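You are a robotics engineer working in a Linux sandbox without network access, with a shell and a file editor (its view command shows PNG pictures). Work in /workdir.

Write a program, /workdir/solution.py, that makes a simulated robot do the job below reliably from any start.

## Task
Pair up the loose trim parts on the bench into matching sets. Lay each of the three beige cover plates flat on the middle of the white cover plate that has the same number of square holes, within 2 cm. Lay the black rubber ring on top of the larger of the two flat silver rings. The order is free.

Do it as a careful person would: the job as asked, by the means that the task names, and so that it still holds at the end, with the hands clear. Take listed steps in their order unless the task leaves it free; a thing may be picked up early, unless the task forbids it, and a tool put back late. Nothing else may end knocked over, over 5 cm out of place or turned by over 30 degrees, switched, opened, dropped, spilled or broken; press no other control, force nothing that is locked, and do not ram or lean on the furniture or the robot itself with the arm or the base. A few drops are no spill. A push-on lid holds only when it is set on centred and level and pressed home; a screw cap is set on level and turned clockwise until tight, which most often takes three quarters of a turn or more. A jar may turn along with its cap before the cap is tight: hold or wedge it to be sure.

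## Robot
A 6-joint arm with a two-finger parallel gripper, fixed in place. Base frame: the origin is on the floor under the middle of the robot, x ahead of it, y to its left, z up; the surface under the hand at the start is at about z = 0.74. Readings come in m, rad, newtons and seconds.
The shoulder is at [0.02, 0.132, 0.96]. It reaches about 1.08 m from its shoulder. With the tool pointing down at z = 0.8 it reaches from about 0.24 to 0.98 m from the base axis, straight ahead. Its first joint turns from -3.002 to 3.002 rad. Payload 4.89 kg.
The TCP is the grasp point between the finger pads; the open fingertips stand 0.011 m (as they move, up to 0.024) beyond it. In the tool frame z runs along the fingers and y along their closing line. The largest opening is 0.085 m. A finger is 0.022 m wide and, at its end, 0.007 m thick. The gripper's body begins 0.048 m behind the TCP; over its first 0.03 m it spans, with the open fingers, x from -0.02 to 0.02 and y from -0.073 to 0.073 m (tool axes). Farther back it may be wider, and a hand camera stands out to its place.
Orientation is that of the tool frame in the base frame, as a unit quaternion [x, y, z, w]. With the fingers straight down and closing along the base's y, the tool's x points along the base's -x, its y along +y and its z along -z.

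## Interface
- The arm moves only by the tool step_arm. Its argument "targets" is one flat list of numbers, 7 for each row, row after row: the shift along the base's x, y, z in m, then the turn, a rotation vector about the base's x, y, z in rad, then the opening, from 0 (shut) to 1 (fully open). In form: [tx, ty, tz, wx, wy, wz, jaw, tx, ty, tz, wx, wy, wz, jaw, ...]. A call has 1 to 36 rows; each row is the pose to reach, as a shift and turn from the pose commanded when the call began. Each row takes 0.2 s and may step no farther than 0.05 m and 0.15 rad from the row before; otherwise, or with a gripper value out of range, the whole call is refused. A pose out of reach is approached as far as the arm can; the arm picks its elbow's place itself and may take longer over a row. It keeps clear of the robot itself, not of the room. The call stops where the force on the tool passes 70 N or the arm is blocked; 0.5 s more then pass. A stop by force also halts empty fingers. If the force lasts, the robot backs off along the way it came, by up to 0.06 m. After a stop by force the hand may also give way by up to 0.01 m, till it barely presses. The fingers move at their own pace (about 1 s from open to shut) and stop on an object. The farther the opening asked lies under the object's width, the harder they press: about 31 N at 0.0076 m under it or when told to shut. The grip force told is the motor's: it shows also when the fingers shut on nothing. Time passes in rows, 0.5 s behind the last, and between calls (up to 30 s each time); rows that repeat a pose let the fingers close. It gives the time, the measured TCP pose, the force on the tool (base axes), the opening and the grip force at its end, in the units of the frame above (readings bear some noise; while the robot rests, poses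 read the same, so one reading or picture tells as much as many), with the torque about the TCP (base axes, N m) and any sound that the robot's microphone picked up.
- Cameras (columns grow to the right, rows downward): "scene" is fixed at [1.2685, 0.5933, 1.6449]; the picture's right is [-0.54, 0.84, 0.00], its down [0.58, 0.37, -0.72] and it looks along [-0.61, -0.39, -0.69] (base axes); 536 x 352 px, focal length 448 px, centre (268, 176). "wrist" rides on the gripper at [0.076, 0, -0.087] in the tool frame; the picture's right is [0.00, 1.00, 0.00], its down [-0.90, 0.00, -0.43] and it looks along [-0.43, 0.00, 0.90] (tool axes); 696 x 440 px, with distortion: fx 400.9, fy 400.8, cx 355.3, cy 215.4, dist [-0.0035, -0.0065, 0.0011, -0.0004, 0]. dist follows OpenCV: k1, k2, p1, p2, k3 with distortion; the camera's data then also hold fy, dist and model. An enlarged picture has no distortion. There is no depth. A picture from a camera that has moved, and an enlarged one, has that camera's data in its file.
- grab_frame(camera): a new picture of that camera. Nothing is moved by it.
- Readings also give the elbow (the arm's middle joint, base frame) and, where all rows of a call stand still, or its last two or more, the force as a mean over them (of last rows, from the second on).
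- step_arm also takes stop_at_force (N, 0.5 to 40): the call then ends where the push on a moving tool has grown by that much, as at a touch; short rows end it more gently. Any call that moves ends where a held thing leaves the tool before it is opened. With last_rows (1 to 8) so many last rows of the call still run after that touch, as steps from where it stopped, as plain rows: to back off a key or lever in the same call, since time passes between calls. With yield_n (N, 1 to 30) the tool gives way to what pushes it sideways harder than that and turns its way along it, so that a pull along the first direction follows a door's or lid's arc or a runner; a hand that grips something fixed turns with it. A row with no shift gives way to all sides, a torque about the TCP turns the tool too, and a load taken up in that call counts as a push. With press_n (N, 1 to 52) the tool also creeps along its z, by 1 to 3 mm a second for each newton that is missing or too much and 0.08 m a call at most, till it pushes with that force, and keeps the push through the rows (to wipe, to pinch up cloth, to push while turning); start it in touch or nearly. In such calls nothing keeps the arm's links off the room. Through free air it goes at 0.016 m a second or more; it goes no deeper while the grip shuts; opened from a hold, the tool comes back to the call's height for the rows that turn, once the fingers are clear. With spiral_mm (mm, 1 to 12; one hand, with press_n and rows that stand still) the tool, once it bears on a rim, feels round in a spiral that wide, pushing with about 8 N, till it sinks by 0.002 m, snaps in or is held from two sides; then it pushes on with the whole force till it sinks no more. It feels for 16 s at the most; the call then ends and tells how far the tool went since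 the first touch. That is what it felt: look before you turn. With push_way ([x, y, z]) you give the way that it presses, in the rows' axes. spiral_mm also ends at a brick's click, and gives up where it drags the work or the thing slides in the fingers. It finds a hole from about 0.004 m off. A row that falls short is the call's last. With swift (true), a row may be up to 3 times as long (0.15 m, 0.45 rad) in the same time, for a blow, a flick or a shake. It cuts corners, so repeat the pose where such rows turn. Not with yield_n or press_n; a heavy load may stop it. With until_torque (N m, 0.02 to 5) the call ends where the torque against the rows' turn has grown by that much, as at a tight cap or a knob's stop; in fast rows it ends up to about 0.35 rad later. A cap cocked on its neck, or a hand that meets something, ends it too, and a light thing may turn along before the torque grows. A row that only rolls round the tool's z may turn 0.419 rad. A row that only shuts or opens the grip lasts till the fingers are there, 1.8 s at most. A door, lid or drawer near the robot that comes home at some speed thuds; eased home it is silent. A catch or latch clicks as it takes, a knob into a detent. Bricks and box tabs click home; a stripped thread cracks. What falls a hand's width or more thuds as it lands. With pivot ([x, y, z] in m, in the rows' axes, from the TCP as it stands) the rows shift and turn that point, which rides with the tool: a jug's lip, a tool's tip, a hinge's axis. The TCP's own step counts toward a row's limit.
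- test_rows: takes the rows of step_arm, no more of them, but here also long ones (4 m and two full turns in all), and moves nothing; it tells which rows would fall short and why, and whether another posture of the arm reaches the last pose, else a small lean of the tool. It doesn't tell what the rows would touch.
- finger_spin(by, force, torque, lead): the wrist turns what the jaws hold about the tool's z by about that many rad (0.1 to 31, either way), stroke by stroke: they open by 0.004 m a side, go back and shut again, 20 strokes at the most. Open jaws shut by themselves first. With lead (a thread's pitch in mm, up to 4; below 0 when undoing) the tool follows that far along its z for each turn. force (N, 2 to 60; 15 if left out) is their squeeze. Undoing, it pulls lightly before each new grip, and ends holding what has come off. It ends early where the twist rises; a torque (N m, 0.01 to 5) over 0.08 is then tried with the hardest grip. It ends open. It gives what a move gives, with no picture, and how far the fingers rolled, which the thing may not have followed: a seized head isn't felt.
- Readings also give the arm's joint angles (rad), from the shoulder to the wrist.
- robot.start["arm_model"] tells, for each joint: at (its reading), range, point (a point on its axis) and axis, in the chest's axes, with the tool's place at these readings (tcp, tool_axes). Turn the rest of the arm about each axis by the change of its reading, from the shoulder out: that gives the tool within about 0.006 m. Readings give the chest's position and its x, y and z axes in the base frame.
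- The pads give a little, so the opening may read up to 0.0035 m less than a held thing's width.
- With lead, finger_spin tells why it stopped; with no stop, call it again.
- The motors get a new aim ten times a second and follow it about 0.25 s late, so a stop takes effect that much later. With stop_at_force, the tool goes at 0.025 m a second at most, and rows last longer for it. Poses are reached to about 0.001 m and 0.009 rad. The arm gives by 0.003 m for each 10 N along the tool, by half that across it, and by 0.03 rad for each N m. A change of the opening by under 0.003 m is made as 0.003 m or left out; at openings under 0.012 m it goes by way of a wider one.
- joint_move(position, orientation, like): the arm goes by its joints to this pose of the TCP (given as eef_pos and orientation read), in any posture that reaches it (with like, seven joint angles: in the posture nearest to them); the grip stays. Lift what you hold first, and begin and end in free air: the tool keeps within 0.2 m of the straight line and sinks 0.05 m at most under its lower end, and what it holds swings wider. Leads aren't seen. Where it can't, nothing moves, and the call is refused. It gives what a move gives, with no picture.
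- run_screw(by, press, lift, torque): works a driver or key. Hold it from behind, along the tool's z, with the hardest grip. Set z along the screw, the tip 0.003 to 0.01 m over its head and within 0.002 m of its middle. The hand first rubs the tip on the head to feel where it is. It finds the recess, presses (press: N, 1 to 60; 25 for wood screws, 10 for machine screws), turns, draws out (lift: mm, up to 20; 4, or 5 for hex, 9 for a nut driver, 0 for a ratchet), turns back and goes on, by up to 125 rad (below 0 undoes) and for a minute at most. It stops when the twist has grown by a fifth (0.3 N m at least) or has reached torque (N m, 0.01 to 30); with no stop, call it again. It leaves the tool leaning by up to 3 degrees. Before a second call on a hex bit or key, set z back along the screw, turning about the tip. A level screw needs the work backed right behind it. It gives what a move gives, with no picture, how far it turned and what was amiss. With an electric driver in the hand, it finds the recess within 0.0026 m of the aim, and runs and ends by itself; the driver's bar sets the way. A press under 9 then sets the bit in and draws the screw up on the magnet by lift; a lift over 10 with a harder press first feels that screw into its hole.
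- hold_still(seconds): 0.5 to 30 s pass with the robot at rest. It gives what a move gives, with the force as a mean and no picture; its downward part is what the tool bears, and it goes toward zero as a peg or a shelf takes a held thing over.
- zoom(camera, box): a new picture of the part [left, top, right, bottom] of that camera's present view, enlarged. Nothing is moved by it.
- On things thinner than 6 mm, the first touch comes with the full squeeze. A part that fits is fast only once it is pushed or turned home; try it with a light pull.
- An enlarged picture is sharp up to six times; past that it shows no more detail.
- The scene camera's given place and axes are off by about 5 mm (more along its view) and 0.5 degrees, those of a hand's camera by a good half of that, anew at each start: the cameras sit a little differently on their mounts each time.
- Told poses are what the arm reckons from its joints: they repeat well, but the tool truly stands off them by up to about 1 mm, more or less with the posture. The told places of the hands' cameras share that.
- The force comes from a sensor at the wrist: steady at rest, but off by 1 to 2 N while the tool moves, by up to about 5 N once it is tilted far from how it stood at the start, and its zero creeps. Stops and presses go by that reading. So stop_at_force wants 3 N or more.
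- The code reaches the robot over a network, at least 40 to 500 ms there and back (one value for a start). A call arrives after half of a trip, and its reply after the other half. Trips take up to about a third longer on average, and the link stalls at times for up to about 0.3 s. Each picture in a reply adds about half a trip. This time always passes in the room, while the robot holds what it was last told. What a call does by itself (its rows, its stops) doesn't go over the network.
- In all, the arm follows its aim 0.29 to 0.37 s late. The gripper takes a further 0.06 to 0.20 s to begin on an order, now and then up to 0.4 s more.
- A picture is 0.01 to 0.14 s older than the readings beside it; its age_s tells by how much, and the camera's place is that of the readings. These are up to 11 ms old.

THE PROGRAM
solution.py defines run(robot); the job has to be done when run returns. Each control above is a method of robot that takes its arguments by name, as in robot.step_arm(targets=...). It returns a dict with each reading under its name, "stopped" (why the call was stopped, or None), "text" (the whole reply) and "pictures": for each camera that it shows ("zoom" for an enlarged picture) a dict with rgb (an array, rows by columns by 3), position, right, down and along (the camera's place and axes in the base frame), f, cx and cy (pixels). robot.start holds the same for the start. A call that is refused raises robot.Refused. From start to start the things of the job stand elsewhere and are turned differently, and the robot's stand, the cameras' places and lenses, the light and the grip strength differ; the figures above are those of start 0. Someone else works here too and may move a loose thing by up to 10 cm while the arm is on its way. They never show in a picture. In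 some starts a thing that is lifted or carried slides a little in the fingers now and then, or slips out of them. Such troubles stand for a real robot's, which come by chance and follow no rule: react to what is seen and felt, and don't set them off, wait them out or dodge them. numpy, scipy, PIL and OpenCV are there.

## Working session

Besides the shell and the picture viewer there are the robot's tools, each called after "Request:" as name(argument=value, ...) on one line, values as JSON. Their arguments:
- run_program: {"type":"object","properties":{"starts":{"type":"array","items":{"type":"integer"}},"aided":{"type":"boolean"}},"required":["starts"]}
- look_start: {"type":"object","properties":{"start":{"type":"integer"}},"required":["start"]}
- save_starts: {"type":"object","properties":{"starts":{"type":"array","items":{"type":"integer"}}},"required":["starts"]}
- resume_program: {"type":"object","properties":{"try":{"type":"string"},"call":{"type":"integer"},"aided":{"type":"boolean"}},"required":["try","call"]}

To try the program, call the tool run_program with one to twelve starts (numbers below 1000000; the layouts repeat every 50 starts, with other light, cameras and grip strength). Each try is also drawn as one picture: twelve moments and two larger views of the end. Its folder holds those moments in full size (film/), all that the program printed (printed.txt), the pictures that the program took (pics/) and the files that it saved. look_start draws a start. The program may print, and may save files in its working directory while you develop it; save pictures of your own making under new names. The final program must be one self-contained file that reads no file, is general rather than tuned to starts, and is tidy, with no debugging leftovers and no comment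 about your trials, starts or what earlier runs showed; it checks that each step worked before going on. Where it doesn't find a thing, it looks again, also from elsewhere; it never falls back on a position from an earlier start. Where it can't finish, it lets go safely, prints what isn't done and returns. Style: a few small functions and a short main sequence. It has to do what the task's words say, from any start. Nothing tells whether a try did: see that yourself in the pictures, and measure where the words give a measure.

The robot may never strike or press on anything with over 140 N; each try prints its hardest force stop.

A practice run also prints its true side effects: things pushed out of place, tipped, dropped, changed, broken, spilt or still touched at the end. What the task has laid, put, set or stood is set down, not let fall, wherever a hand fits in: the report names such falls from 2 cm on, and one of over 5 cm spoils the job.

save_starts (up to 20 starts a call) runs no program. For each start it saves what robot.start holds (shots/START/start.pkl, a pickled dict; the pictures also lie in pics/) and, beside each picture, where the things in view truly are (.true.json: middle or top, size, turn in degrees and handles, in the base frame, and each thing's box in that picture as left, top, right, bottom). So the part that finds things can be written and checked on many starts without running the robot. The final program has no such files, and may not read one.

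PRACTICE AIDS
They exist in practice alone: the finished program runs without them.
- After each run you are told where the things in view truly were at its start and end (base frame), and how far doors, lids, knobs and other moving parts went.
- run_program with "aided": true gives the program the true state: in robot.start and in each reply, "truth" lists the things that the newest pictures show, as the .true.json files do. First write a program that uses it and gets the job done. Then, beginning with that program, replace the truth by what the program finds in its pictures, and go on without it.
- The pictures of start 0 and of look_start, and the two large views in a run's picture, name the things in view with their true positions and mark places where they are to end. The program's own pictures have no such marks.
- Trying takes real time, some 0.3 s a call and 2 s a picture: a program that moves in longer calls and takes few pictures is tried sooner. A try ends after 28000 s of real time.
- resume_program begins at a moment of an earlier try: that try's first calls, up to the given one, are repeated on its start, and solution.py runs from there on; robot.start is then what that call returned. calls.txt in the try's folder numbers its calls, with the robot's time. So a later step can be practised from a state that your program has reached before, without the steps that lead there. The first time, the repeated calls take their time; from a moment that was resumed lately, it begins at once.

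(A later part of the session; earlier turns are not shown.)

Request:
run_program(starts=[208,203,210,76,215,216,217,219], aided=true)

```text
start 208: the program ran to its end; ended at 590 s after 289 calls; force stops 0; side effects: none; picture: runs/027_start208/film.png
truly, at the start (base frame, m): wall plate middle [0.669, -0.512, 0.743], turned 0.0 degrees; wall plate middle [0.758, 0.073, 0.743], turned -36.0 degrees; wall plate middle [0.753, -0.237, 0.743], turned 10.0 degrees; wall plate middle [0.631, 0.355, 0.743], turned 42.0 degrees; wall plate middle [0.892, 0.259, 0.743], turned -10.0 degrees; wall plate middle [0.593, -0.259, 0.743], turned 149.0 degrees; rubber grommet middle [0.755, -0.068, 0.744], turned -156.0 degrees; m twelve washer middle [0.752, 0.22, 0.741], turned -149.0 degrees
truly, at the end (base frame, m): wall plate middle [0.758, 0.072, 0.75], turned 145.0 degrees; wall plate middle [0.758, 0.073, 0.743], turned -35.0 degrees; wall plate middle [0.63, 0.355, 0.75], turned 42.0 degrees; wall plate middle [0.631, 0.355, 0.743], turned 42.0 degrees; wall plate middle [0.596, -0.259, 0.75], turned 149.0 degrees; wall plate middle [0.593, -0.259, 0.743], turned 149.0 degrees; rubber grommet middle [0.751, 0.218, 0.748], turned -131.0 degrees; m twelve washer middle [0.752, 0.22, 0.741], turned -149.0 degrees
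truly, parts that move: insert press handle slides from 0 (shut) to 62 (open) mm: -0 at the start, -0 to -0 on the way, -0 at the end; insert press power switch turns from -24 (shut) to 24 (open) degrees: -24 at the start, -24 to -24 on the way, -24 at the end

start 203: the program ran to its end; ended at 503 s after 217 calls; force stops 0; side effects: none; picture: runs/027_start203/film.png
truly, at the start (base frame, m): wall plate middle [0.695, -0.532, 0.743], turned 0.0 degrees; wall plate middle [0.804, 0.158, 0.743], turned 34.0 degrees; wall plate middle [0.68, -0.147, 0.743], turned 10.0 degrees; wall plate middle [0.747, 0.393, 0.743], turned 107.0 degrees; wall plate middle [0.647, 0.239, 0.743], turned -10.0 degrees; wall plate middle [0.778, -0.351, 0.743], turned 165.0 degrees; rubber grommet middle [0.994, -0.129, 0.745], turned 137.0 degrees; m twelve washer middle [0.785, 0.044, 0.741], turned 58.0 degrees
truly, at the end (base frame, m): wall plate middle [0.805, 0.157, 0.75], turned 34.0 degrees; wall plate middle [0.804, 0.158, 0.743], turned 34.0 degrees; wall plate middle [0.747, 0.392, 0.75], turned 106.0 degrees; wall plate middle [0.747, 0.393, 0.743], turned 107.0 degrees; wall plate middle [0.78, -0.351, 0.75], turned 166.0 degrees; wall plate middle [0.781, -0.352, 0.743], turned 165.0 degrees; rubber grommet middle [0.783, 0.044, 0.748], turned 148.0 degrees; m twelve washer middle [0.785, 0.044, 0.741], turned 58.0 degrees
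truly, parts that move: insert press handle slides from 0 (shut) to 62 (open) mm: -0 at the start, -0 to -0 on the way, -0 at the end; cable tester test button slides from 0 (shut) to 3 (open) mm: -0 at the start, -0 to -0 on the way, -0 at the end; insert press power switch turns from -24 (shut) to 24 (open) degrees: -24 at the start, -24 to -24 on the way, -24 at the end; cell tester test button slides from 0 (shut) to 3 (open) mm: -0 at the start, -0 to -0 on the way, -0 at the end

start 210: the program ran to its end; ended at 389 s after 190 calls; force stops 0; side effects: none; picture: runs/027_start210/film.png
truly, at the start (base frame, m): wall plate middle [0.823, -0.575, 0.743], turned 0.0 degrees; wall plate middle [0.772, 0.094, 0.743], turned -46.0 degrees; wall plate middle [0.85, -0.065, 0.743], turned 10.0 degrees; wall plate middle [0.756, 0.557, 0.743], turned 123.0 degrees; wall plate middle [0.748, 0.236, 0.743], turned -10.0 degrees; wall plate middle [0.835, -0.209, 0.743], turned -105.0 degrees; rubber grommet middle [0.973, -0.13, 0.745], turned 72.0 degrees; m twelve washer middle [1.022, 0.281, 0.741], turned 62.0 degrees
truly, at the end (base frame, m): wall plate middle [0.772, 0.092, 0.75], turned 134.0 degrees; wall plate middle [0.772, 0.094, 0.743], turned -46.0 degrees; wall plate middle [0.757, 0.555, 0.75], turned 123.0 degrees; wall plate middle [0.756, 0.557, 0.743], turned 123.0 degrees; wall plate middle [0.836, -0.21, 0.75], turned -104.0 degrees; wall plate middle [0.835, -0.209, 0.743], turned -105.0 degrees; rubber grommet middle [1.02, 0.28, 0.748], turned 91.0 degrees; m twelve washer middle [1.022, 0.281, 0.741], turned 62.0 degrees
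truly, parts that move: insert press handle slides from 0 (shut) to 62 (open) mm: -0 at the start, -0 to -0 on the way, -0 at the end; insert press power switch turns from -24 (shut) to 24 (open) degrees: -24 at the start, -24 to -24 on the way, -24 at the end; cable tester test button slides from 0 (shut) to 3 (open) mm: -0 at the start, -0 to -0 on the way, -0 at the end; label printer print button slides from 0 (shut) to 3 (open) mm: -0 at the start, -0 to -0 on the way, -0 at the end

start 76: the program ran to its end; ended at 263 s after 124 calls; force stops 0; side effects: none; picture: runs/027_start76/film.png
truly, at the start (base frame, m): wall plate middle [0.744, -0.484, 0.743], turned 0.0 degrees; wall plate middle [0.792, -0.008, 0.743], turned 127.0 degrees; wall plate middle [0.998, -0.033, 0.743], turned 10.0 degrees; wall plate middle [0.799, 0.488, 0.743], turned 93.0 degrees; wall plate middle [0.86, 0.316, 0.743], turned -10.0 degrees; wall plate middle [0.802, -0.258, 0.743], turned 132.0 degrees; rubber grommet middle [0.921, -0.233, 0.745], turned 111.0 degrees; m twelve washer middle [0.964, 0.293, 0.741], turned 6.0 degrees
truly, at the end (base frame, m): wall plate middle [0.792, -0.008, 0.75], turned 127.0 degrees; wall plate middle [0.792, -0.008, 0.743], turned 127.0 degrees; wall plate middle [0.799, 0.488, 0.75], turned 93.0 degrees; wall plate middle [0.799, 0.488, 0.743], turned 93.0 degrees; wall plate middle [0.802, -0.257, 0.75], turned -48.0 degrees; wall plate middle [0.802, -0.258, 0.743], turned 132.0 degrees; rubber grommet middle [0.964, 0.294, 0.748], turned 144.0 degrees; m twelve washer middle [0.964, 0.293, 0.741], turned 6.0 degrees
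truly, parts that move: insert press handle slides from 0 (shut) to 62 (open) mm: -0 at the start, -0 to -0 on the way, -0 at the end; insert press power switch turns from -24 (shut) to 24 (open) degrees: -24 at the start, -24 to -24 on the way, -24 at the end; cable tester test button slides from 0 (shut) to 3 (open) mm: -0 at the start, -0 to -0 on the way, -0 at the end

start 215: the program ran to its end; ended at 275 s after 124 calls; force stops 0; side effects: none; picture: runs/027_start215/film.png
truly, at the start (base frame, m): wall plate middle [0.677, -0.493, 0.743], turned 0.0 degrees; wall plate middle [0.676, -0.023, 0.743], turned 179.0 degrees; wall plate middle [0.786, -0.059, 0.743], turned 10.0 degrees; wall plate middle [0.69, 0.501, 0.743], turned 23.0 degrees; wall plate middle [0.775, 0.347, 0.743], turned -10.0 degrees; wall plate middle [0.76, -0.203, 0.743], turned 0.0 degrees; rubber grommet middle [0.87, -0.24, 0.745], turned -44.0 degrees; m twelve washer middle [0.928, 0.203, 0.741], turned -143.0 degrees
truly, at the end (base frame, m): wall plate middle [0.677, -0.022, 0.75], turned 0.0 degrees; wall plate middle [0.676, -0.023, 0.743], turned 179.0 degrees; wall plate middle [0.691, 0.499, 0.75], turned -156.0 degrees; wall plate middle [0.69, 0.501, 0.743], turned 23.0 degrees; wall plate middle [0.761, -0.202, 0.75], turned 180.0 degrees; wall plate middle [0.76, -0.203, 0.743], turned 0.0 degrees; rubber grommet middle [0.927, 0.202, 0.748], turned -15.0 degrees; m twelve washer middle [0.928, 0.203, 0.741], turned -143.0 degrees
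truly, parts that move: insert press power switch turns from -24 (shut) to 24 (open) degrees: -24 at the start, -24 to -24 on the way, -24 at the end; cable tester test button slides from 0 (shut) to 3 (open) mm: -0 at the start, -0 to -0 on the way, -0 at the end; insert press handle slides from 0 (shut) to 62 (open) mm: -0 at the start, -0 to -0 on the way, -0 at the end

start 216: the program ran to its end; ended at 287 s after 133 calls; force stops 0; side effects: none; picture: runs/027_start216/film.png
truly, at the start (base frame, m): wall plate middle [0.73, -0.598, 0.743], turned 0.0 degrees; wall plate middle [0.773, 0.084, 0.743], turned -66.0 degrees; wall plate middle [0.824, -0.275, 0.743], turned 10.0 degrees; wall plate middle [0.687, 0.244, 0.743], turned -113.0 degrees; wall plate middle [0.936, 0.177, 0.743], turned -10.0 degrees; wall plate middle [0.653, -0.312, 0.743], turned 66.0 degrees; rubber grommet middle [0.807, -0.103, 0.745], turned 11.0 degrees; m twelve washer middle [0.994, 0.021, 0.741], turned -151.0 degrees
truly, at the end (base frame, m): wall plate middle [0.773, 0.085, 0.75], turned 114.0 degrees; wall plate middle [0.773, 0.084, 0.743], turned -66.0 degrees; wall plate middle [0.686, 0.245, 0.75], turned 67.0 degrees; wall plate middle [0.687, 0.244, 0.743], turned -113.0 degrees; wall plate middle [0.652, -0.309, 0.75], turned -113.0 degrees; wall plate middle [0.653, -0.312, 0.743], turned 66.0 degrees; rubber grommet middle [0.993, 0.022, 0.748], turned 21.0 degrees; m twelve washer middle [0.994, 0.021, 0.741], turned -151.0 degrees; m six washer middle [0.89, -0.074, 0.741], turned -90.0 degrees
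truly, parts that move: insert press handle slides from 0 (shut) to 62 (open) mm: -0 at the start, -0 to -0 on the way, -0 at the end; insert press power switch turns from -24 (shut) to 24 (open) degrees: -24 at the start, -24 to -24 on the way, -24 at the end

start 217: the program ran to its end; ended at 236 s after 114 calls; force stops 0; side effects: none; picture: runs/027_start217/film.png
truly, at the start (base frame, m): wall plate middle [0.854, -0.43, 0.743], turned 0.0 degrees; wall plate middle [0.805, 0.083, 0.743], turned -94.0 degrees; wall plate middle [0.973, -0.093, 0.743], turned 10.0 degrees; wall plate middle [0.79, 0.638, 0.743], turned 122.0 degrees; wall plate middle [0.994, 0.178, 0.743], turned -10.0 degrees; wall plate middle [0.87, -0.276, 0.743], turned 60.0 degrees; rubber grommet middle [0.93, -0.185, 0.744], turned 82.0 degrees; m twelve washer middle [0.92, 0.114, 0.741], turned 48.0 degrees
truly, at the end (base frame, m): wall plate middle [0.803, 0.081, 0.75], turned 85.0 degrees; wall plate middle [0.805, 0.083, 0.743], turned -94.0 degrees; wall plate middle [0.789, 0.636, 0.75], turned 122.0 degrees; wall plate middle [0.79, 0.638, 0.743], turned 122.0 degrees; wall plate middle [0.87, -0.278, 0.75], turned -121.0 degrees; wall plate middle [0.87, -0.276, 0.743], turned 60.0 degrees; rubber grommet middle [0.919, 0.114, 0.748], turned 101.0 degrees; m twelve washer middle [0.92, 0.114, 0.741], turned 48.0 degrees
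truly, parts that move: insert press handle slides from 0 (shut) to 62 (open) mm: -0 at the start, -0 to -0 on the way, -0 at the end; insert press power switch turns from -24 (shut) to 24 (open) degrees: -24 at the start, -24 to -24 on the way, -24 at the end; cell tester test button slides from 0 (shut) to 3 (open) mm: -0 at the start, -0 to -0 on the way, -0 at the end; white lead second plug latch tab turns from 0 (shut) to 7 (open) degrees: -0 at the start, -0 to -0 on the way, -0 at the end; white lead first plug latch tab turns from 0 (shut) to 7 (open) degrees: -0 at the start, -0 to -0 on the way, -0 at the end; green lead second plug latch tab turns from 0 (shut) to 7 (open) degrees: -0 at the start, -0 to -0 on the way, -0 at the end; label printer print button slides from 0 (shut) to 3 (open) mm: -0 at the start, -0 to -0 on the way, -0 at the end

start 219: the program ran to its end; ended at 271 s after 131 calls; force stops 0; side effects: none; picture: runs/027_start219/film.png
truly, at the start (base frame, m): wall plate middle [0.746, -0.513, 0.743], turned 0.0 degrees; wall plate middle [0.658, 0.144, 0.743], turned -108.0 degrees; wall plate middle [0.663, -0.047, 0.743], turned 10.0 degrees; wall plate middle [0.678, 0.291, 0.743], turned -174.0 degrees; wall plate middle [0.852, 0.183, 0.743], turned -10.0 degrees; wall plate middle [0.647, -0.321, 0.743], turned -95.0 degrees; rubber grommet middle [1.027, -0.067, 0.744], turned 64.0 degrees; m twelve washer middle [0.757, 0.222, 0.741], turned -106.0 degrees
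truly, at the end (base frame, m): wall plate middle [0.66, 0.145, 0.75], turned 72.0 degrees; wall plate middle [0.658, 0.144, 0.743], turned -108.0 degrees; wall plate middle [0.68, 0.293, 0.75], turned -173.0 degrees; wall plate middle [0.678, 0.291, 0.743], turned -174.0 degrees; wall plate middle [0.647, -0.32, 0.75], turned -95.0 degrees; wall plate middle [0.647, -0.321, 0.743], turned -95.0 degrees; rubber grommet middle [0.757, 0.222, 0.748], turned 86.0 degrees; m twelve washer middle [0.757, 0.222, 0.741], turned -106.0 degrees
truly, parts that move: insert press handle slides from 0 (shut) to 62 (open) mm: -0 at the start, -0 to -0 on the way, -0 at the end; insert press power switch turns from -24 (shut) to 24 (open) degrees: -24 at the start, -24 to -24 on the way, -24 at the end; green lead first plug latch tab turns from 0 (shut) to 7 (open) degrees: -0 at the start, -0 to -0 on the way, -0 at the end
```

```bash
cd /workdir; for d in runs/027_*; do echo "== $d"; grep -v "^  " $d/trace.txt | cut -c1-150; done
```

```text
== runs/027_start203
The beige 3-hole plate: it slipped out of the fingers.
The beige 3-hole plate: it slipped out of the fingers.
sticks out 3
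sticks out 3
The beige 3-hole plate: it slipped out of the fingers.
sticks out 3
sticks out 3
put aside plate 3
The beige 3-hole plate: it slipped out of the fingers.
The beige 3-hole plate: it slipped out of the fingers.
== runs/027_start208
The beige 1-hole plate: the fingers did not get round it.
straddle 5 True
The beige 1-hole plate: it slipped out of the fingers.
straddle 8 True
The beige 1-hole plate: the fingers did not get round it.
slide 1 135
The beige 1-hole plate: it slipped out of the fingers.
The beige 1-hole plate: the fingers did not get round it.
straddle 10 True
The beige 2-hole plate: it slipped out of the fingers.
The beige 2-hole plate: the fingers did not get round it.
straddle 10 True
The beige 3-hole plate: it slipped out of the fingers.
The beige 3-hole plate: it slipped out of the fingers.
The beige 3-hole plate: the fingers did not get round it.
straddle 14 True
== runs/027_start210
The beige 1-hole plate: it slipped out of the fingers.
The beige 1-hole plate: it slipped out of the fingers.
The beige 3-hole plate: it slipped out of the fingers.
The rubber ring: it slipped out of the fingers.
== runs/027_start215
== runs/027_start216
The beige 2-hole plate: it slipped out of the fingers.
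== runs/027_start217
== runs/027_start219
The beige 3-hole plate: the fingers did not get round it.
== runs/027_start76
slide 1 -150
```

View /workdir/runs/027_start208/film.png

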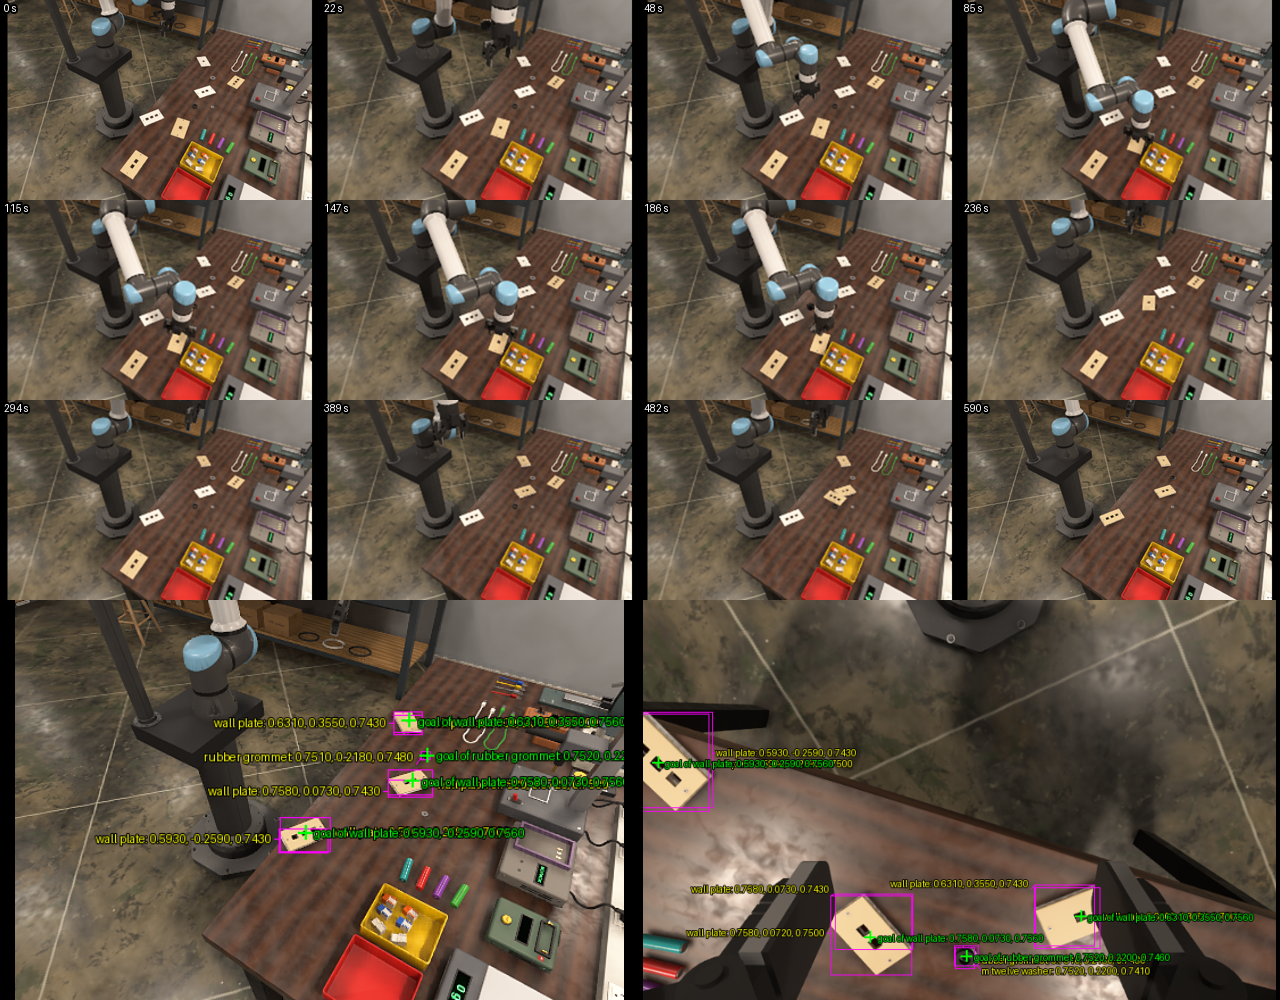

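```bash
cd /workdir; cp main.py solution.py; grep -n -i "debug\|truth\|pickle\|open(" solution.py; awk 'length>120' solution.py | wc -l; python -m pyflakes solution.py 2>&1 | head; md5sum solution.py
```

```text
0
python3.13: No module named pyflakes
b467dd97a4aa7652b851d7ec19a7f532  solution.py
```

Request:
run_program(starts=[36,37,38,39,40,41,42,43,44,45], aided=false)

```text
start 36: the program ran to its end; ended at 323 s after 145 calls; force stops 0; side effects: none; picture: runs/028_start36/film.png
truly, at the start (base frame, m): wall plate middle [0.78, -0.651, 0.743], turned 0.0 degrees; wall plate middle [0.795, 0.002, 0.743], turned 22.0 degrees; wall plate middle [0.722, -0.201, 0.743], turned 10.0 degrees; wall plate middle [0.698, 0.49, 0.743], turned -41.0 degrees; wall plate middle [0.939, 0.157, 0.743], turned -10.0 degrees; wall plate middle [0.701, -0.346, 0.743], turned 142.0 degrees; rubber grommet middle [1.072, -0.166, 0.744], turned -89.0 degrees; m twelve washer middle [0.844, 0.096, 0.741], turned 32.0 degrees
truly, at the end (base frame, m): wall plate middle [0.796, 0.003, 0.75], turned 22.0 degrees; wall plate middle [0.795, 0.002, 0.743], turned 22.0 degrees; wall plate middle [0.7, 0.491, 0.75], turned 139.0 degrees; wall plate middle [0.698, 0.49, 0.743], turned -41.0 degrees; wall plate middle [0.703, -0.346, 0.75], turned -38.0 degrees; wall plate middle [0.701, -0.346, 0.743], turned 142.0 degrees; rubber grommet middle [0.841, 0.096, 0.748], turned -73.0 degrees; m twelve washer middle [0.844, 0.096, 0.741], turned 32.0 degrees
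truly, parts that move: insert press handle slides from 0 (shut) to 62 (open) mm: -0 at the start, -0 to -0 on the way, -0 at the end; insert press power switch turns from -24 (shut) to 24 (open) degrees: -24 at the start, -24 to -24 on the way, -24 at the end; cell tester test button slides from 0 (shut) to 3 (open) mm: -0 at the start, -0 to -0 on the way, -0 at the end
The beige 1-hole plate: it slipped out of the fingers.
The beige 2-hole plate: it slipped out of the fingers.

start 37: the program ran to its end; ended at 288 s after 120 calls; force stops 0; side effects: none; picture: runs/028_start37/film.png
truly, at the start (base frame, m): wall plate middle [0.694, -0.388, 0.743], turned 0.0 degrees; wall plate middle [0.635, 0.121, 0.743], turned -97.0 degrees; wall plate middle [0.834, -0.025, 0.743], turned 10.0 degrees; wall plate middle [0.677, 0.544, 0.743], turned -97.0 degrees; wall plate middle [0.767, 0.334, 0.743], turned -10.0 degrees; wall plate middle [0.642, -0.18, 0.743], turned 140.0 degrees; rubber grommet middle [0.844, -0.131, 0.745], turned -44.0 degrees; m twelve washer middle [0.98, 0.357, 0.741], turned 86.0 degrees
truly, at the end (base frame, m): wall plate middle [0.635, 0.121, 0.75], turned 83.0 degrees; wall plate middle [0.635, 0.121, 0.743], turned -97.0 degrees; wall plate middle [0.678, 0.543, 0.75], turned 84.0 degrees; wall plate middle [0.677, 0.544, 0.743], turned -97.0 degrees; wall plate middle [0.642, -0.18, 0.75], turned -39.0 degrees; wall plate middle [0.642, -0.18, 0.743], turned 140.0 degrees; rubber grommet middle [0.978, 0.356, 0.748], turned -21.0 degrees; m twelve washer middle [0.98, 0.357, 0.741], turned 86.0 degrees
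truly, parts that move: insert press handle slides from 0 (shut) to 62 (open) mm: -0 at the start, -0 to -0 on the way, -0 at the end; insert press power switch turns from -24 (shut) to 24 (open) degrees: -24 at the start, -24 to -24 on the way, -24 at the end; cell tester test button slides from 0 (shut) to 3 (open) mm: -0 at the start, -0 to -0 on the way, -0 at the end; label printer print button slides from 0 (shut) to 3 (open) mm: -0 at the start, -0 to -0 on the way, -0 at the end

start 38: the program ran to its end; ended at 264 s after 116 calls; force stops 0; side effects: none; picture: runs/028_start38/film.png
truly, at the start (base frame, m): wall plate middle [0.795, -0.39, 0.743], turned 0.0 degrees; wall plate middle [0.656, 0.233, 0.743], turned -84.0 degrees; wall plate middle [0.656, -0.209, 0.743], turned 10.0 degrees; wall plate middle [0.792, 0.421, 0.743], turned 90.0 degrees; wall plate middle [0.777, 0.255, 0.743], turned -10.0 degrees; wall plate middle [0.775, -0.253, 0.743], turned 25.0 degrees; rubber grommet middle [1.017, -0.233, 0.745], turned -45.0 degrees; m twelve washer middle [0.89, 0.153, 0.741], turned -148.0 degrees
truly, at the end (base frame, m): wall plate middle [0.655, 0.233, 0.75], turned 96.0 degrees; wall plate middle [0.656, 0.233, 0.743], turned -84.0 degrees; wall plate middle [0.791, 0.421, 0.75], turned 90.0 degrees; wall plate middle [0.792, 0.421, 0.743], turned 90.0 degrees; wall plate middle [0.775, -0.253, 0.75], turned -155.0 degrees; wall plate middle [0.775, -0.253, 0.743], turned 25.0 degrees; rubber grommet middle [0.889, 0.152, 0.748], turned -20.0 degrees; m twelve washer middle [0.89, 0.153, 0.741], turned -148.0 degrees
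truly, parts that move: cable tester test button slides from 0 (shut) to 3 (open) mm: -0 at the start, -0 to -0 on the way, -0 at the end; insert press handle slides from 0 (shut) to 62 (open) mm: -0 at the start, -0 to -0 on the way, -0 at the end; cell tester test button slides from 0 (shut) to 3 (open) mm: -0 at the start, -0 to -0 on the way, -0 at the end

start 39: the program ran to its end; ended at 275 s after 121 calls; force stops 0; side effects: none; picture: runs/028_start39/film.png
truly, at the start (base frame, m): wall plate middle [0.849, -0.407, 0.743], turned 0.0 degrees; wall plate middle [0.834, 0.171, 0.743], turned -108.0 degrees; wall plate middle [0.712, 0.023, 0.743], turned 10.0 degrees; wall plate middle [0.765, 0.603, 0.743], turned -123.0 degrees; wall plate middle [0.685, 0.213, 0.743], turned -10.0 degrees; wall plate middle [0.923, -0.098, 0.743], turned -133.0 degrees; rubber grommet middle [0.933, 0.207, 0.745], turned 40.0 degrees; m twelve washer middle [0.997, 0.194, 0.741], turned -141.0 degrees
truly, at the end (base frame, m): wall plate middle [0.835, 0.171, 0.75], turned 72.0 degrees; wall plate middle [0.834, 0.171, 0.743], turned -108.0 degrees; wall plate middle [0.766, 0.603, 0.75], turned 57.0 degrees; wall plate middle [0.765, 0.603, 0.743], turned -123.0 degrees; wall plate middle [0.922, -0.097, 0.75], turned -133.0 degrees; wall plate middle [0.923, -0.098, 0.743], turned -133.0 degrees; rubber grommet middle [0.996, 0.195, 0.748], turned 38.0 degrees; m twelve washer middle [0.997, 0.194, 0.741], turned -141.0 degrees
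truly, parts that move: insert press power switch turns from -24 (shut) to 24 (open) degrees: -24 at the start, -24 to -24 on the way, -24 at the end; insert press handle slides from 0 (shut) to 62 (open) mm: -0 at the start, -0 to -0 on the way, -0 at the end

start 40: the program ran to its end; ended at 259 s after 117 calls; force stops 0; side effects: none; picture: runs/028_start40/film.png
truly, at the start (base frame, m): wall plate middle [0.7, -0.418, 0.743], turned 0.0 degrees; wall plate middle [0.713, 0.095, 0.743], turned 175.0 degrees; wall plate middle [0.69, -0.218, 0.743], turned 10.0 degrees; wall plate middle [0.728, 0.48, 0.743], turned -141.0 degrees; wall plate middle [0.827, 0.247, 0.743], turned -10.0 degrees; wall plate middle [0.814, -0.282, 0.743], turned 154.0 degrees; rubber grommet middle [0.782, -0.07, 0.745], turned -64.0 degrees; m twelve washer middle [0.882, 0.086, 0.741], turned -169.0 degrees
truly, at the end (base frame, m): wall plate middle [0.712, 0.095, 0.75], turned 175.0 degrees; wall plate middle [0.713, 0.095, 0.743], turned 175.0 degrees; wall plate middle [0.728, 0.48, 0.75], turned 39.0 degrees; wall plate middle [0.728, 0.48, 0.743], turned -141.0 degrees; wall plate middle [0.813, -0.282, 0.75], turned 154.0 degrees; wall plate middle [0.814, -0.282, 0.743], turned 154.0 degrees; rubber grommet middle [0.881, 0.086, 0.748], turned -52.0 degrees; m twelve washer middle [0.882, 0.086, 0.741], turned -169.0 degrees
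truly, parts that move: insert press handle slides from 0 (shut) to 62 (open) mm: -0 at the start, -0 to -0 on the way, -0 at the end; insert press power switch turns from -24 (shut) to 24 (open) degrees: -24 at the start, -24 to -24 on the way, -24 at the end

start 41: the program ran to its end; ended at 259 s after 116 calls; force stops 0; side effects: none; picture: runs/028_start41/film.png
truly, at the start (base frame, m): wall plate middle [0.683, -0.468, 0.743], turned 0.0 degrees; wall plate middle [0.775, 0.172, 0.743], turned 84.0 degrees; wall plate middle [0.68, -0.107, 0.743], turned 10.0 degrees; wall plate middle [0.666, 0.554, 0.743], turned 119.0 degrees; wall plate middle [0.737, 0.296, 0.743], turned -10.0 degrees; wall plate middle [0.813, -0.291, 0.743], turned -83.0 degrees; rubber grommet middle [0.948, -0.204, 0.744], turned 23.0 degrees; m twelve washer middle [0.847, 0.323, 0.741], turned -127.0 degrees; m six washer middle [0.808, 0.03, 0.741], turned -90.0 degrees
truly, at the end (base frame, m): wall plate middle [0.775, 0.172, 0.75], turned 84.0 degrees; wall plate middle [0.775, 0.172, 0.743], turned 84.0 degrees; wall plate middle [0.666, 0.554, 0.75], turned 118.0 degrees; wall plate middle [0.666, 0.554, 0.743], turned 119.0 degrees; wall plate middle [0.813, -0.29, 0.75], turned -82.0 degrees; wall plate middle [0.813, -0.291, 0.743], turned -82.0 degrees; rubber grommet middle [0.846, 0.324, 0.748], turned 59.0 degrees; m twelve washer middle [0.847, 0.323, 0.741], turned -127.0 degrees
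truly, parts that move: insert press handle slides from 0 (shut) to 62 (open) mm: -0 at the start, -0 to -0 on the way, -0 at the end; cable tester test button slides from 0 (shut) to 3 (open) mm: -0 at the start, -0 to -0 on the way, -0 at the end; white lead first plug latch tab turns from 0 (shut) to 7 (open) degrees: -0 at the start, -0 to -0 on the way, -0 at the end; green lead first plug latch tab turns from 0 (shut) to 7 (open) degrees: -0 at the start, -0 to -0 on the way, -0 at the end; green lead second plug latch tab turns from 0 (shut) to 7 (open) degrees: -0 at the start, -0 to -0 on the way, -0 at the end

start 42: the program ran to its end; ended at 247 s after 126 calls; force stops 0; side effects: none; picture: runs/028_start42/film.png
truly, at the start (base frame, m): wall plate middle [0.779, -0.464, 0.743], turned 0.0 degrees; wall plate middle [0.677, 0.152, 0.743], turned -80.0 degrees; wall plate middle [0.912, -0.032, 0.743], turned 10.0 degrees; wall plate middle [0.647, 0.343, 0.743], turned -165.0 degrees; wall plate middle [0.824, 0.287, 0.743], turned -10.0 degrees; wall plate middle [0.691, -0.17, 0.743], turned -105.0 degrees; rubber grommet middle [1.001, 0.066, 0.745], turned -23.0 degrees; m twelve washer middle [0.994, 0.259, 0.741], turned -21.0 degrees
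truly, at the end (base frame, m): wall plate middle [0.676, 0.149, 0.75], turned 100.0 degrees; wall plate middle [0.677, 0.152, 0.743], turned -80.0 degrees; wall plate middle [0.648, 0.34, 0.75], turned -164.0 degrees; wall plate middle [0.647, 0.343, 0.743], turned -164.0 degrees; wall plate middle [0.691, -0.172, 0.75], turned -104.0 degrees; wall plate middle [0.691, -0.17, 0.743], turned -105.0 degrees; rubber grommet middle [0.993, 0.259, 0.748], turned -11.0 degrees; m twelve washer middle [0.994, 0.259, 0.741], turned -21.0 degrees
truly, parts that move: insert press handle slides from 0 (shut) to 62 (open) mm: -0 at the start, -0 to -0 on the way, -0 at the end; insert press power switch turns from -24 (shut) to 24 (open) degrees: -24 at the start, -24 to -24 on the way, -24 at the end; cell tester test button slides from 0 (shut) to 3 (open) mm: -0 at the start, -0 to -0 on the way, -0 at the end; cable tester test button slides from 0 (shut) to 3 (open) mm: -0 at the start, -0 to -0 on the way, -0 at the end

start 43: the program ran to its end; ended at 325 s after 153 calls; force stops 0; side effects: none; picture: runs/028_start43/film.png
truly, at the start (base frame, m): wall plate middle [0.796, -0.472, 0.743], turned 0.0 degrees; wall plate middle [0.895, 0.209, 0.743], turned -116.0 degrees; wall plate middle [0.69, -0.16, 0.743], turned 10.0 degrees; wall plate middle [0.847, 0.452, 0.743], turned 137.0 degrees; wall plate middle [0.756, 0.256, 0.743], turned -10.0 degrees; wall plate middle [0.868, -0.254, 0.743], turned -71.0 degrees; rubber grommet middle [0.999, 0.117, 0.745], turned 173.0 degrees; m twelve washer middle [1.047, 0.222, 0.741], turned -64.0 degrees
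truly, at the end (base frame, m): wall plate middle [0.894, 0.207, 0.75], turned 64.0 degrees; wall plate middle [0.895, 0.209, 0.743], turned -116.0 degrees; wall plate middle [0.848, 0.45, 0.75], turned 137.0 degrees; wall plate middle [0.847, 0.452, 0.743], turned 137.0 degrees; wall plate middle [0.869, -0.255, 0.75], turned -70.0 degrees; wall plate middle [0.868, -0.254, 0.743], turned -71.0 degrees; rubber grommet middle [1.043, 0.221, 0.748], turned 175.0 degrees; m twelve washer middle [1.047, 0.222, 0.741], turned -64.0 degrees
truly, parts that move: insert press handle slides from 0 (shut) to 62 (open) mm: -0 at the start, -0 to -0 on the way, -0 at the end; cable tester test button slides from 0 (shut) to 3 (open) mm: -0 at the start, -0 to -0 on the way, -0 at the end; cable tester power switch turns from -24 (shut) to 24 (open) degrees: -24 at the start, -24 to -24 on the way, -24 at the end; insert press power switch turns from -24 (shut) to 24 (open) degrees: -24 at the start, -24 to -24 on the way, -24 at the end; label printer power switch turns from -24 (shut) to 24 (open) degrees: -24 at the start, -24 to -24 on the way, -24 at the end
The beige 1-hole plate: it slipped out of the fingers.
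The beige 2-hole plate: it slipped out of the fingers.

start 44: the program ran to its end; ended at 255 s after 131 calls; force stops 0; side effects: none; picture: runs/028_start44/film.png
truly, at the start (base frame, m): wall plate middle [0.735, -0.539, 0.743], turned 0.0 degrees; wall plate middle [0.667, 0.102, 0.743], turned 54.0 degrees; wall plate middle [0.653, -0.122, 0.743], turned 10.0 degrees; wall plate middle [0.771, 0.306, 0.743], turned 145.0 degrees; wall plate middle [0.792, 0.156, 0.743], turned -10.0 degrees; wall plate middle [0.786, -0.262, 0.743], turned 8.0 degrees; rubber grommet middle [0.846, 0.05, 0.744], turned -34.0 degrees; m twelve washer middle [0.895, -0.033, 0.741], turned 31.0 degrees
truly, at the end (base frame, m): wall plate middle [0.667, 0.102, 0.75], turned 54.0 degrees; wall plate middle [0.667, 0.102, 0.743], turned 54.0 degrees; wall plate middle [0.772, 0.305, 0.75], turned 145.0 degrees; wall plate middle [0.771, 0.306, 0.743], turned 145.0 degrees; wall plate middle [0.785, -0.263, 0.75], turned -172.0 degrees; wall plate middle [0.786, -0.262, 0.743], turned 8.0 degrees; rubber grommet middle [0.893, -0.032, 0.748], turned -40.0 degrees; m twelve washer middle [0.895, -0.033, 0.741], turned 31.0 degrees
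truly, parts that move: insert press power switch turns from -24 (shut) to 24 (open) degrees: -24 at the start, -24 to -24 on the way, -24 at the end; insert press handle slides from 0 (shut) to 62 (open) mm: -0 at the start, -0 to -0 on the way, -0 at the end
The beige 1-hole plate: it slipped out of the fingers.

start 45: the program ran to its end; ended at 468 s after 241 calls; force stops 0; side effects: none; picture: runs/028_start45/film.png
truly, at the start (base frame, m): wall plate middle [0.756, -0.434, 0.743], turned 0.0 degrees; wall plate middle [0.704, 0.095, 0.743], turned 65.0 degrees; wall plate middle [0.79, -0.088, 0.743], turned 10.0 degrees; wall plate middle [0.709, 0.574, 0.743], turned -43.0 degrees; wall plate middle [0.783, 0.238, 0.743], turned -10.0 degrees; wall plate middle [0.797, -0.267, 0.743], turned 11.0 degrees; rubber grommet middle [1.031, -0.1, 0.744], turned -52.0 degrees; m twelve washer middle [1.025, 0.254, 0.741], turned -22.0 degrees; m six washer middle [0.873, 0.03, 0.741], turned -90.0 degrees
truly, at the end (base frame, m): wall plate middle [0.703, 0.096, 0.75], turned 65.0 degrees; wall plate middle [0.704, 0.095, 0.743], turned 65.0 degrees; wall plate middle [0.708, 0.574, 0.75], turned 137.0 degrees; wall plate middle [0.709, 0.574, 0.743], turned -43.0 degrees; wall plate middle [0.797, -0.265, 0.75], turned -170.0 degrees; wall plate middle [0.797, -0.267, 0.743], turned 10.0 degrees; rubber grommet middle [1.024, 0.255, 0.748], turned -31.0 degrees; m twelve washer middle [1.025, 0.254, 0.741], turned -22.0 degrees
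truly, parts that move: insert press power switch turns from -24 (shut) to 24 (open) degrees: -24 at the start, -24 to -24 on the way, -24 at the end; insert press handle slides from 0 (shut) to 62 (open) mm: -0 at the start, -0 to -0 on the way, -0 at the end; cell tester test button slides from 0 (shut) to 3 (open) mm: -0 at the start, -0 to -0 on the way, -0 at the end; cable tester test button slides from 0 (shut) to 3 (open) mm: -0 at the start, -0 to -0 on the way, -0 at the end
The beige 1-hole plate: it slipped out of the fingers.
The beige 2-hole plate: it slipped out of the fingers.
The beige 3-hole plate: it slipped out of the fingers.
The beige 3-hole plate: the fingers did not get round it.
The beige 3-hole plate: it slipped out of the fingers.
The beige 3-hole plate: the fingers did not get round it.
The beige 3-hole plate: it slipped out of the fingers.
The beige 3-hole plate: the fingers did not get round it.
```

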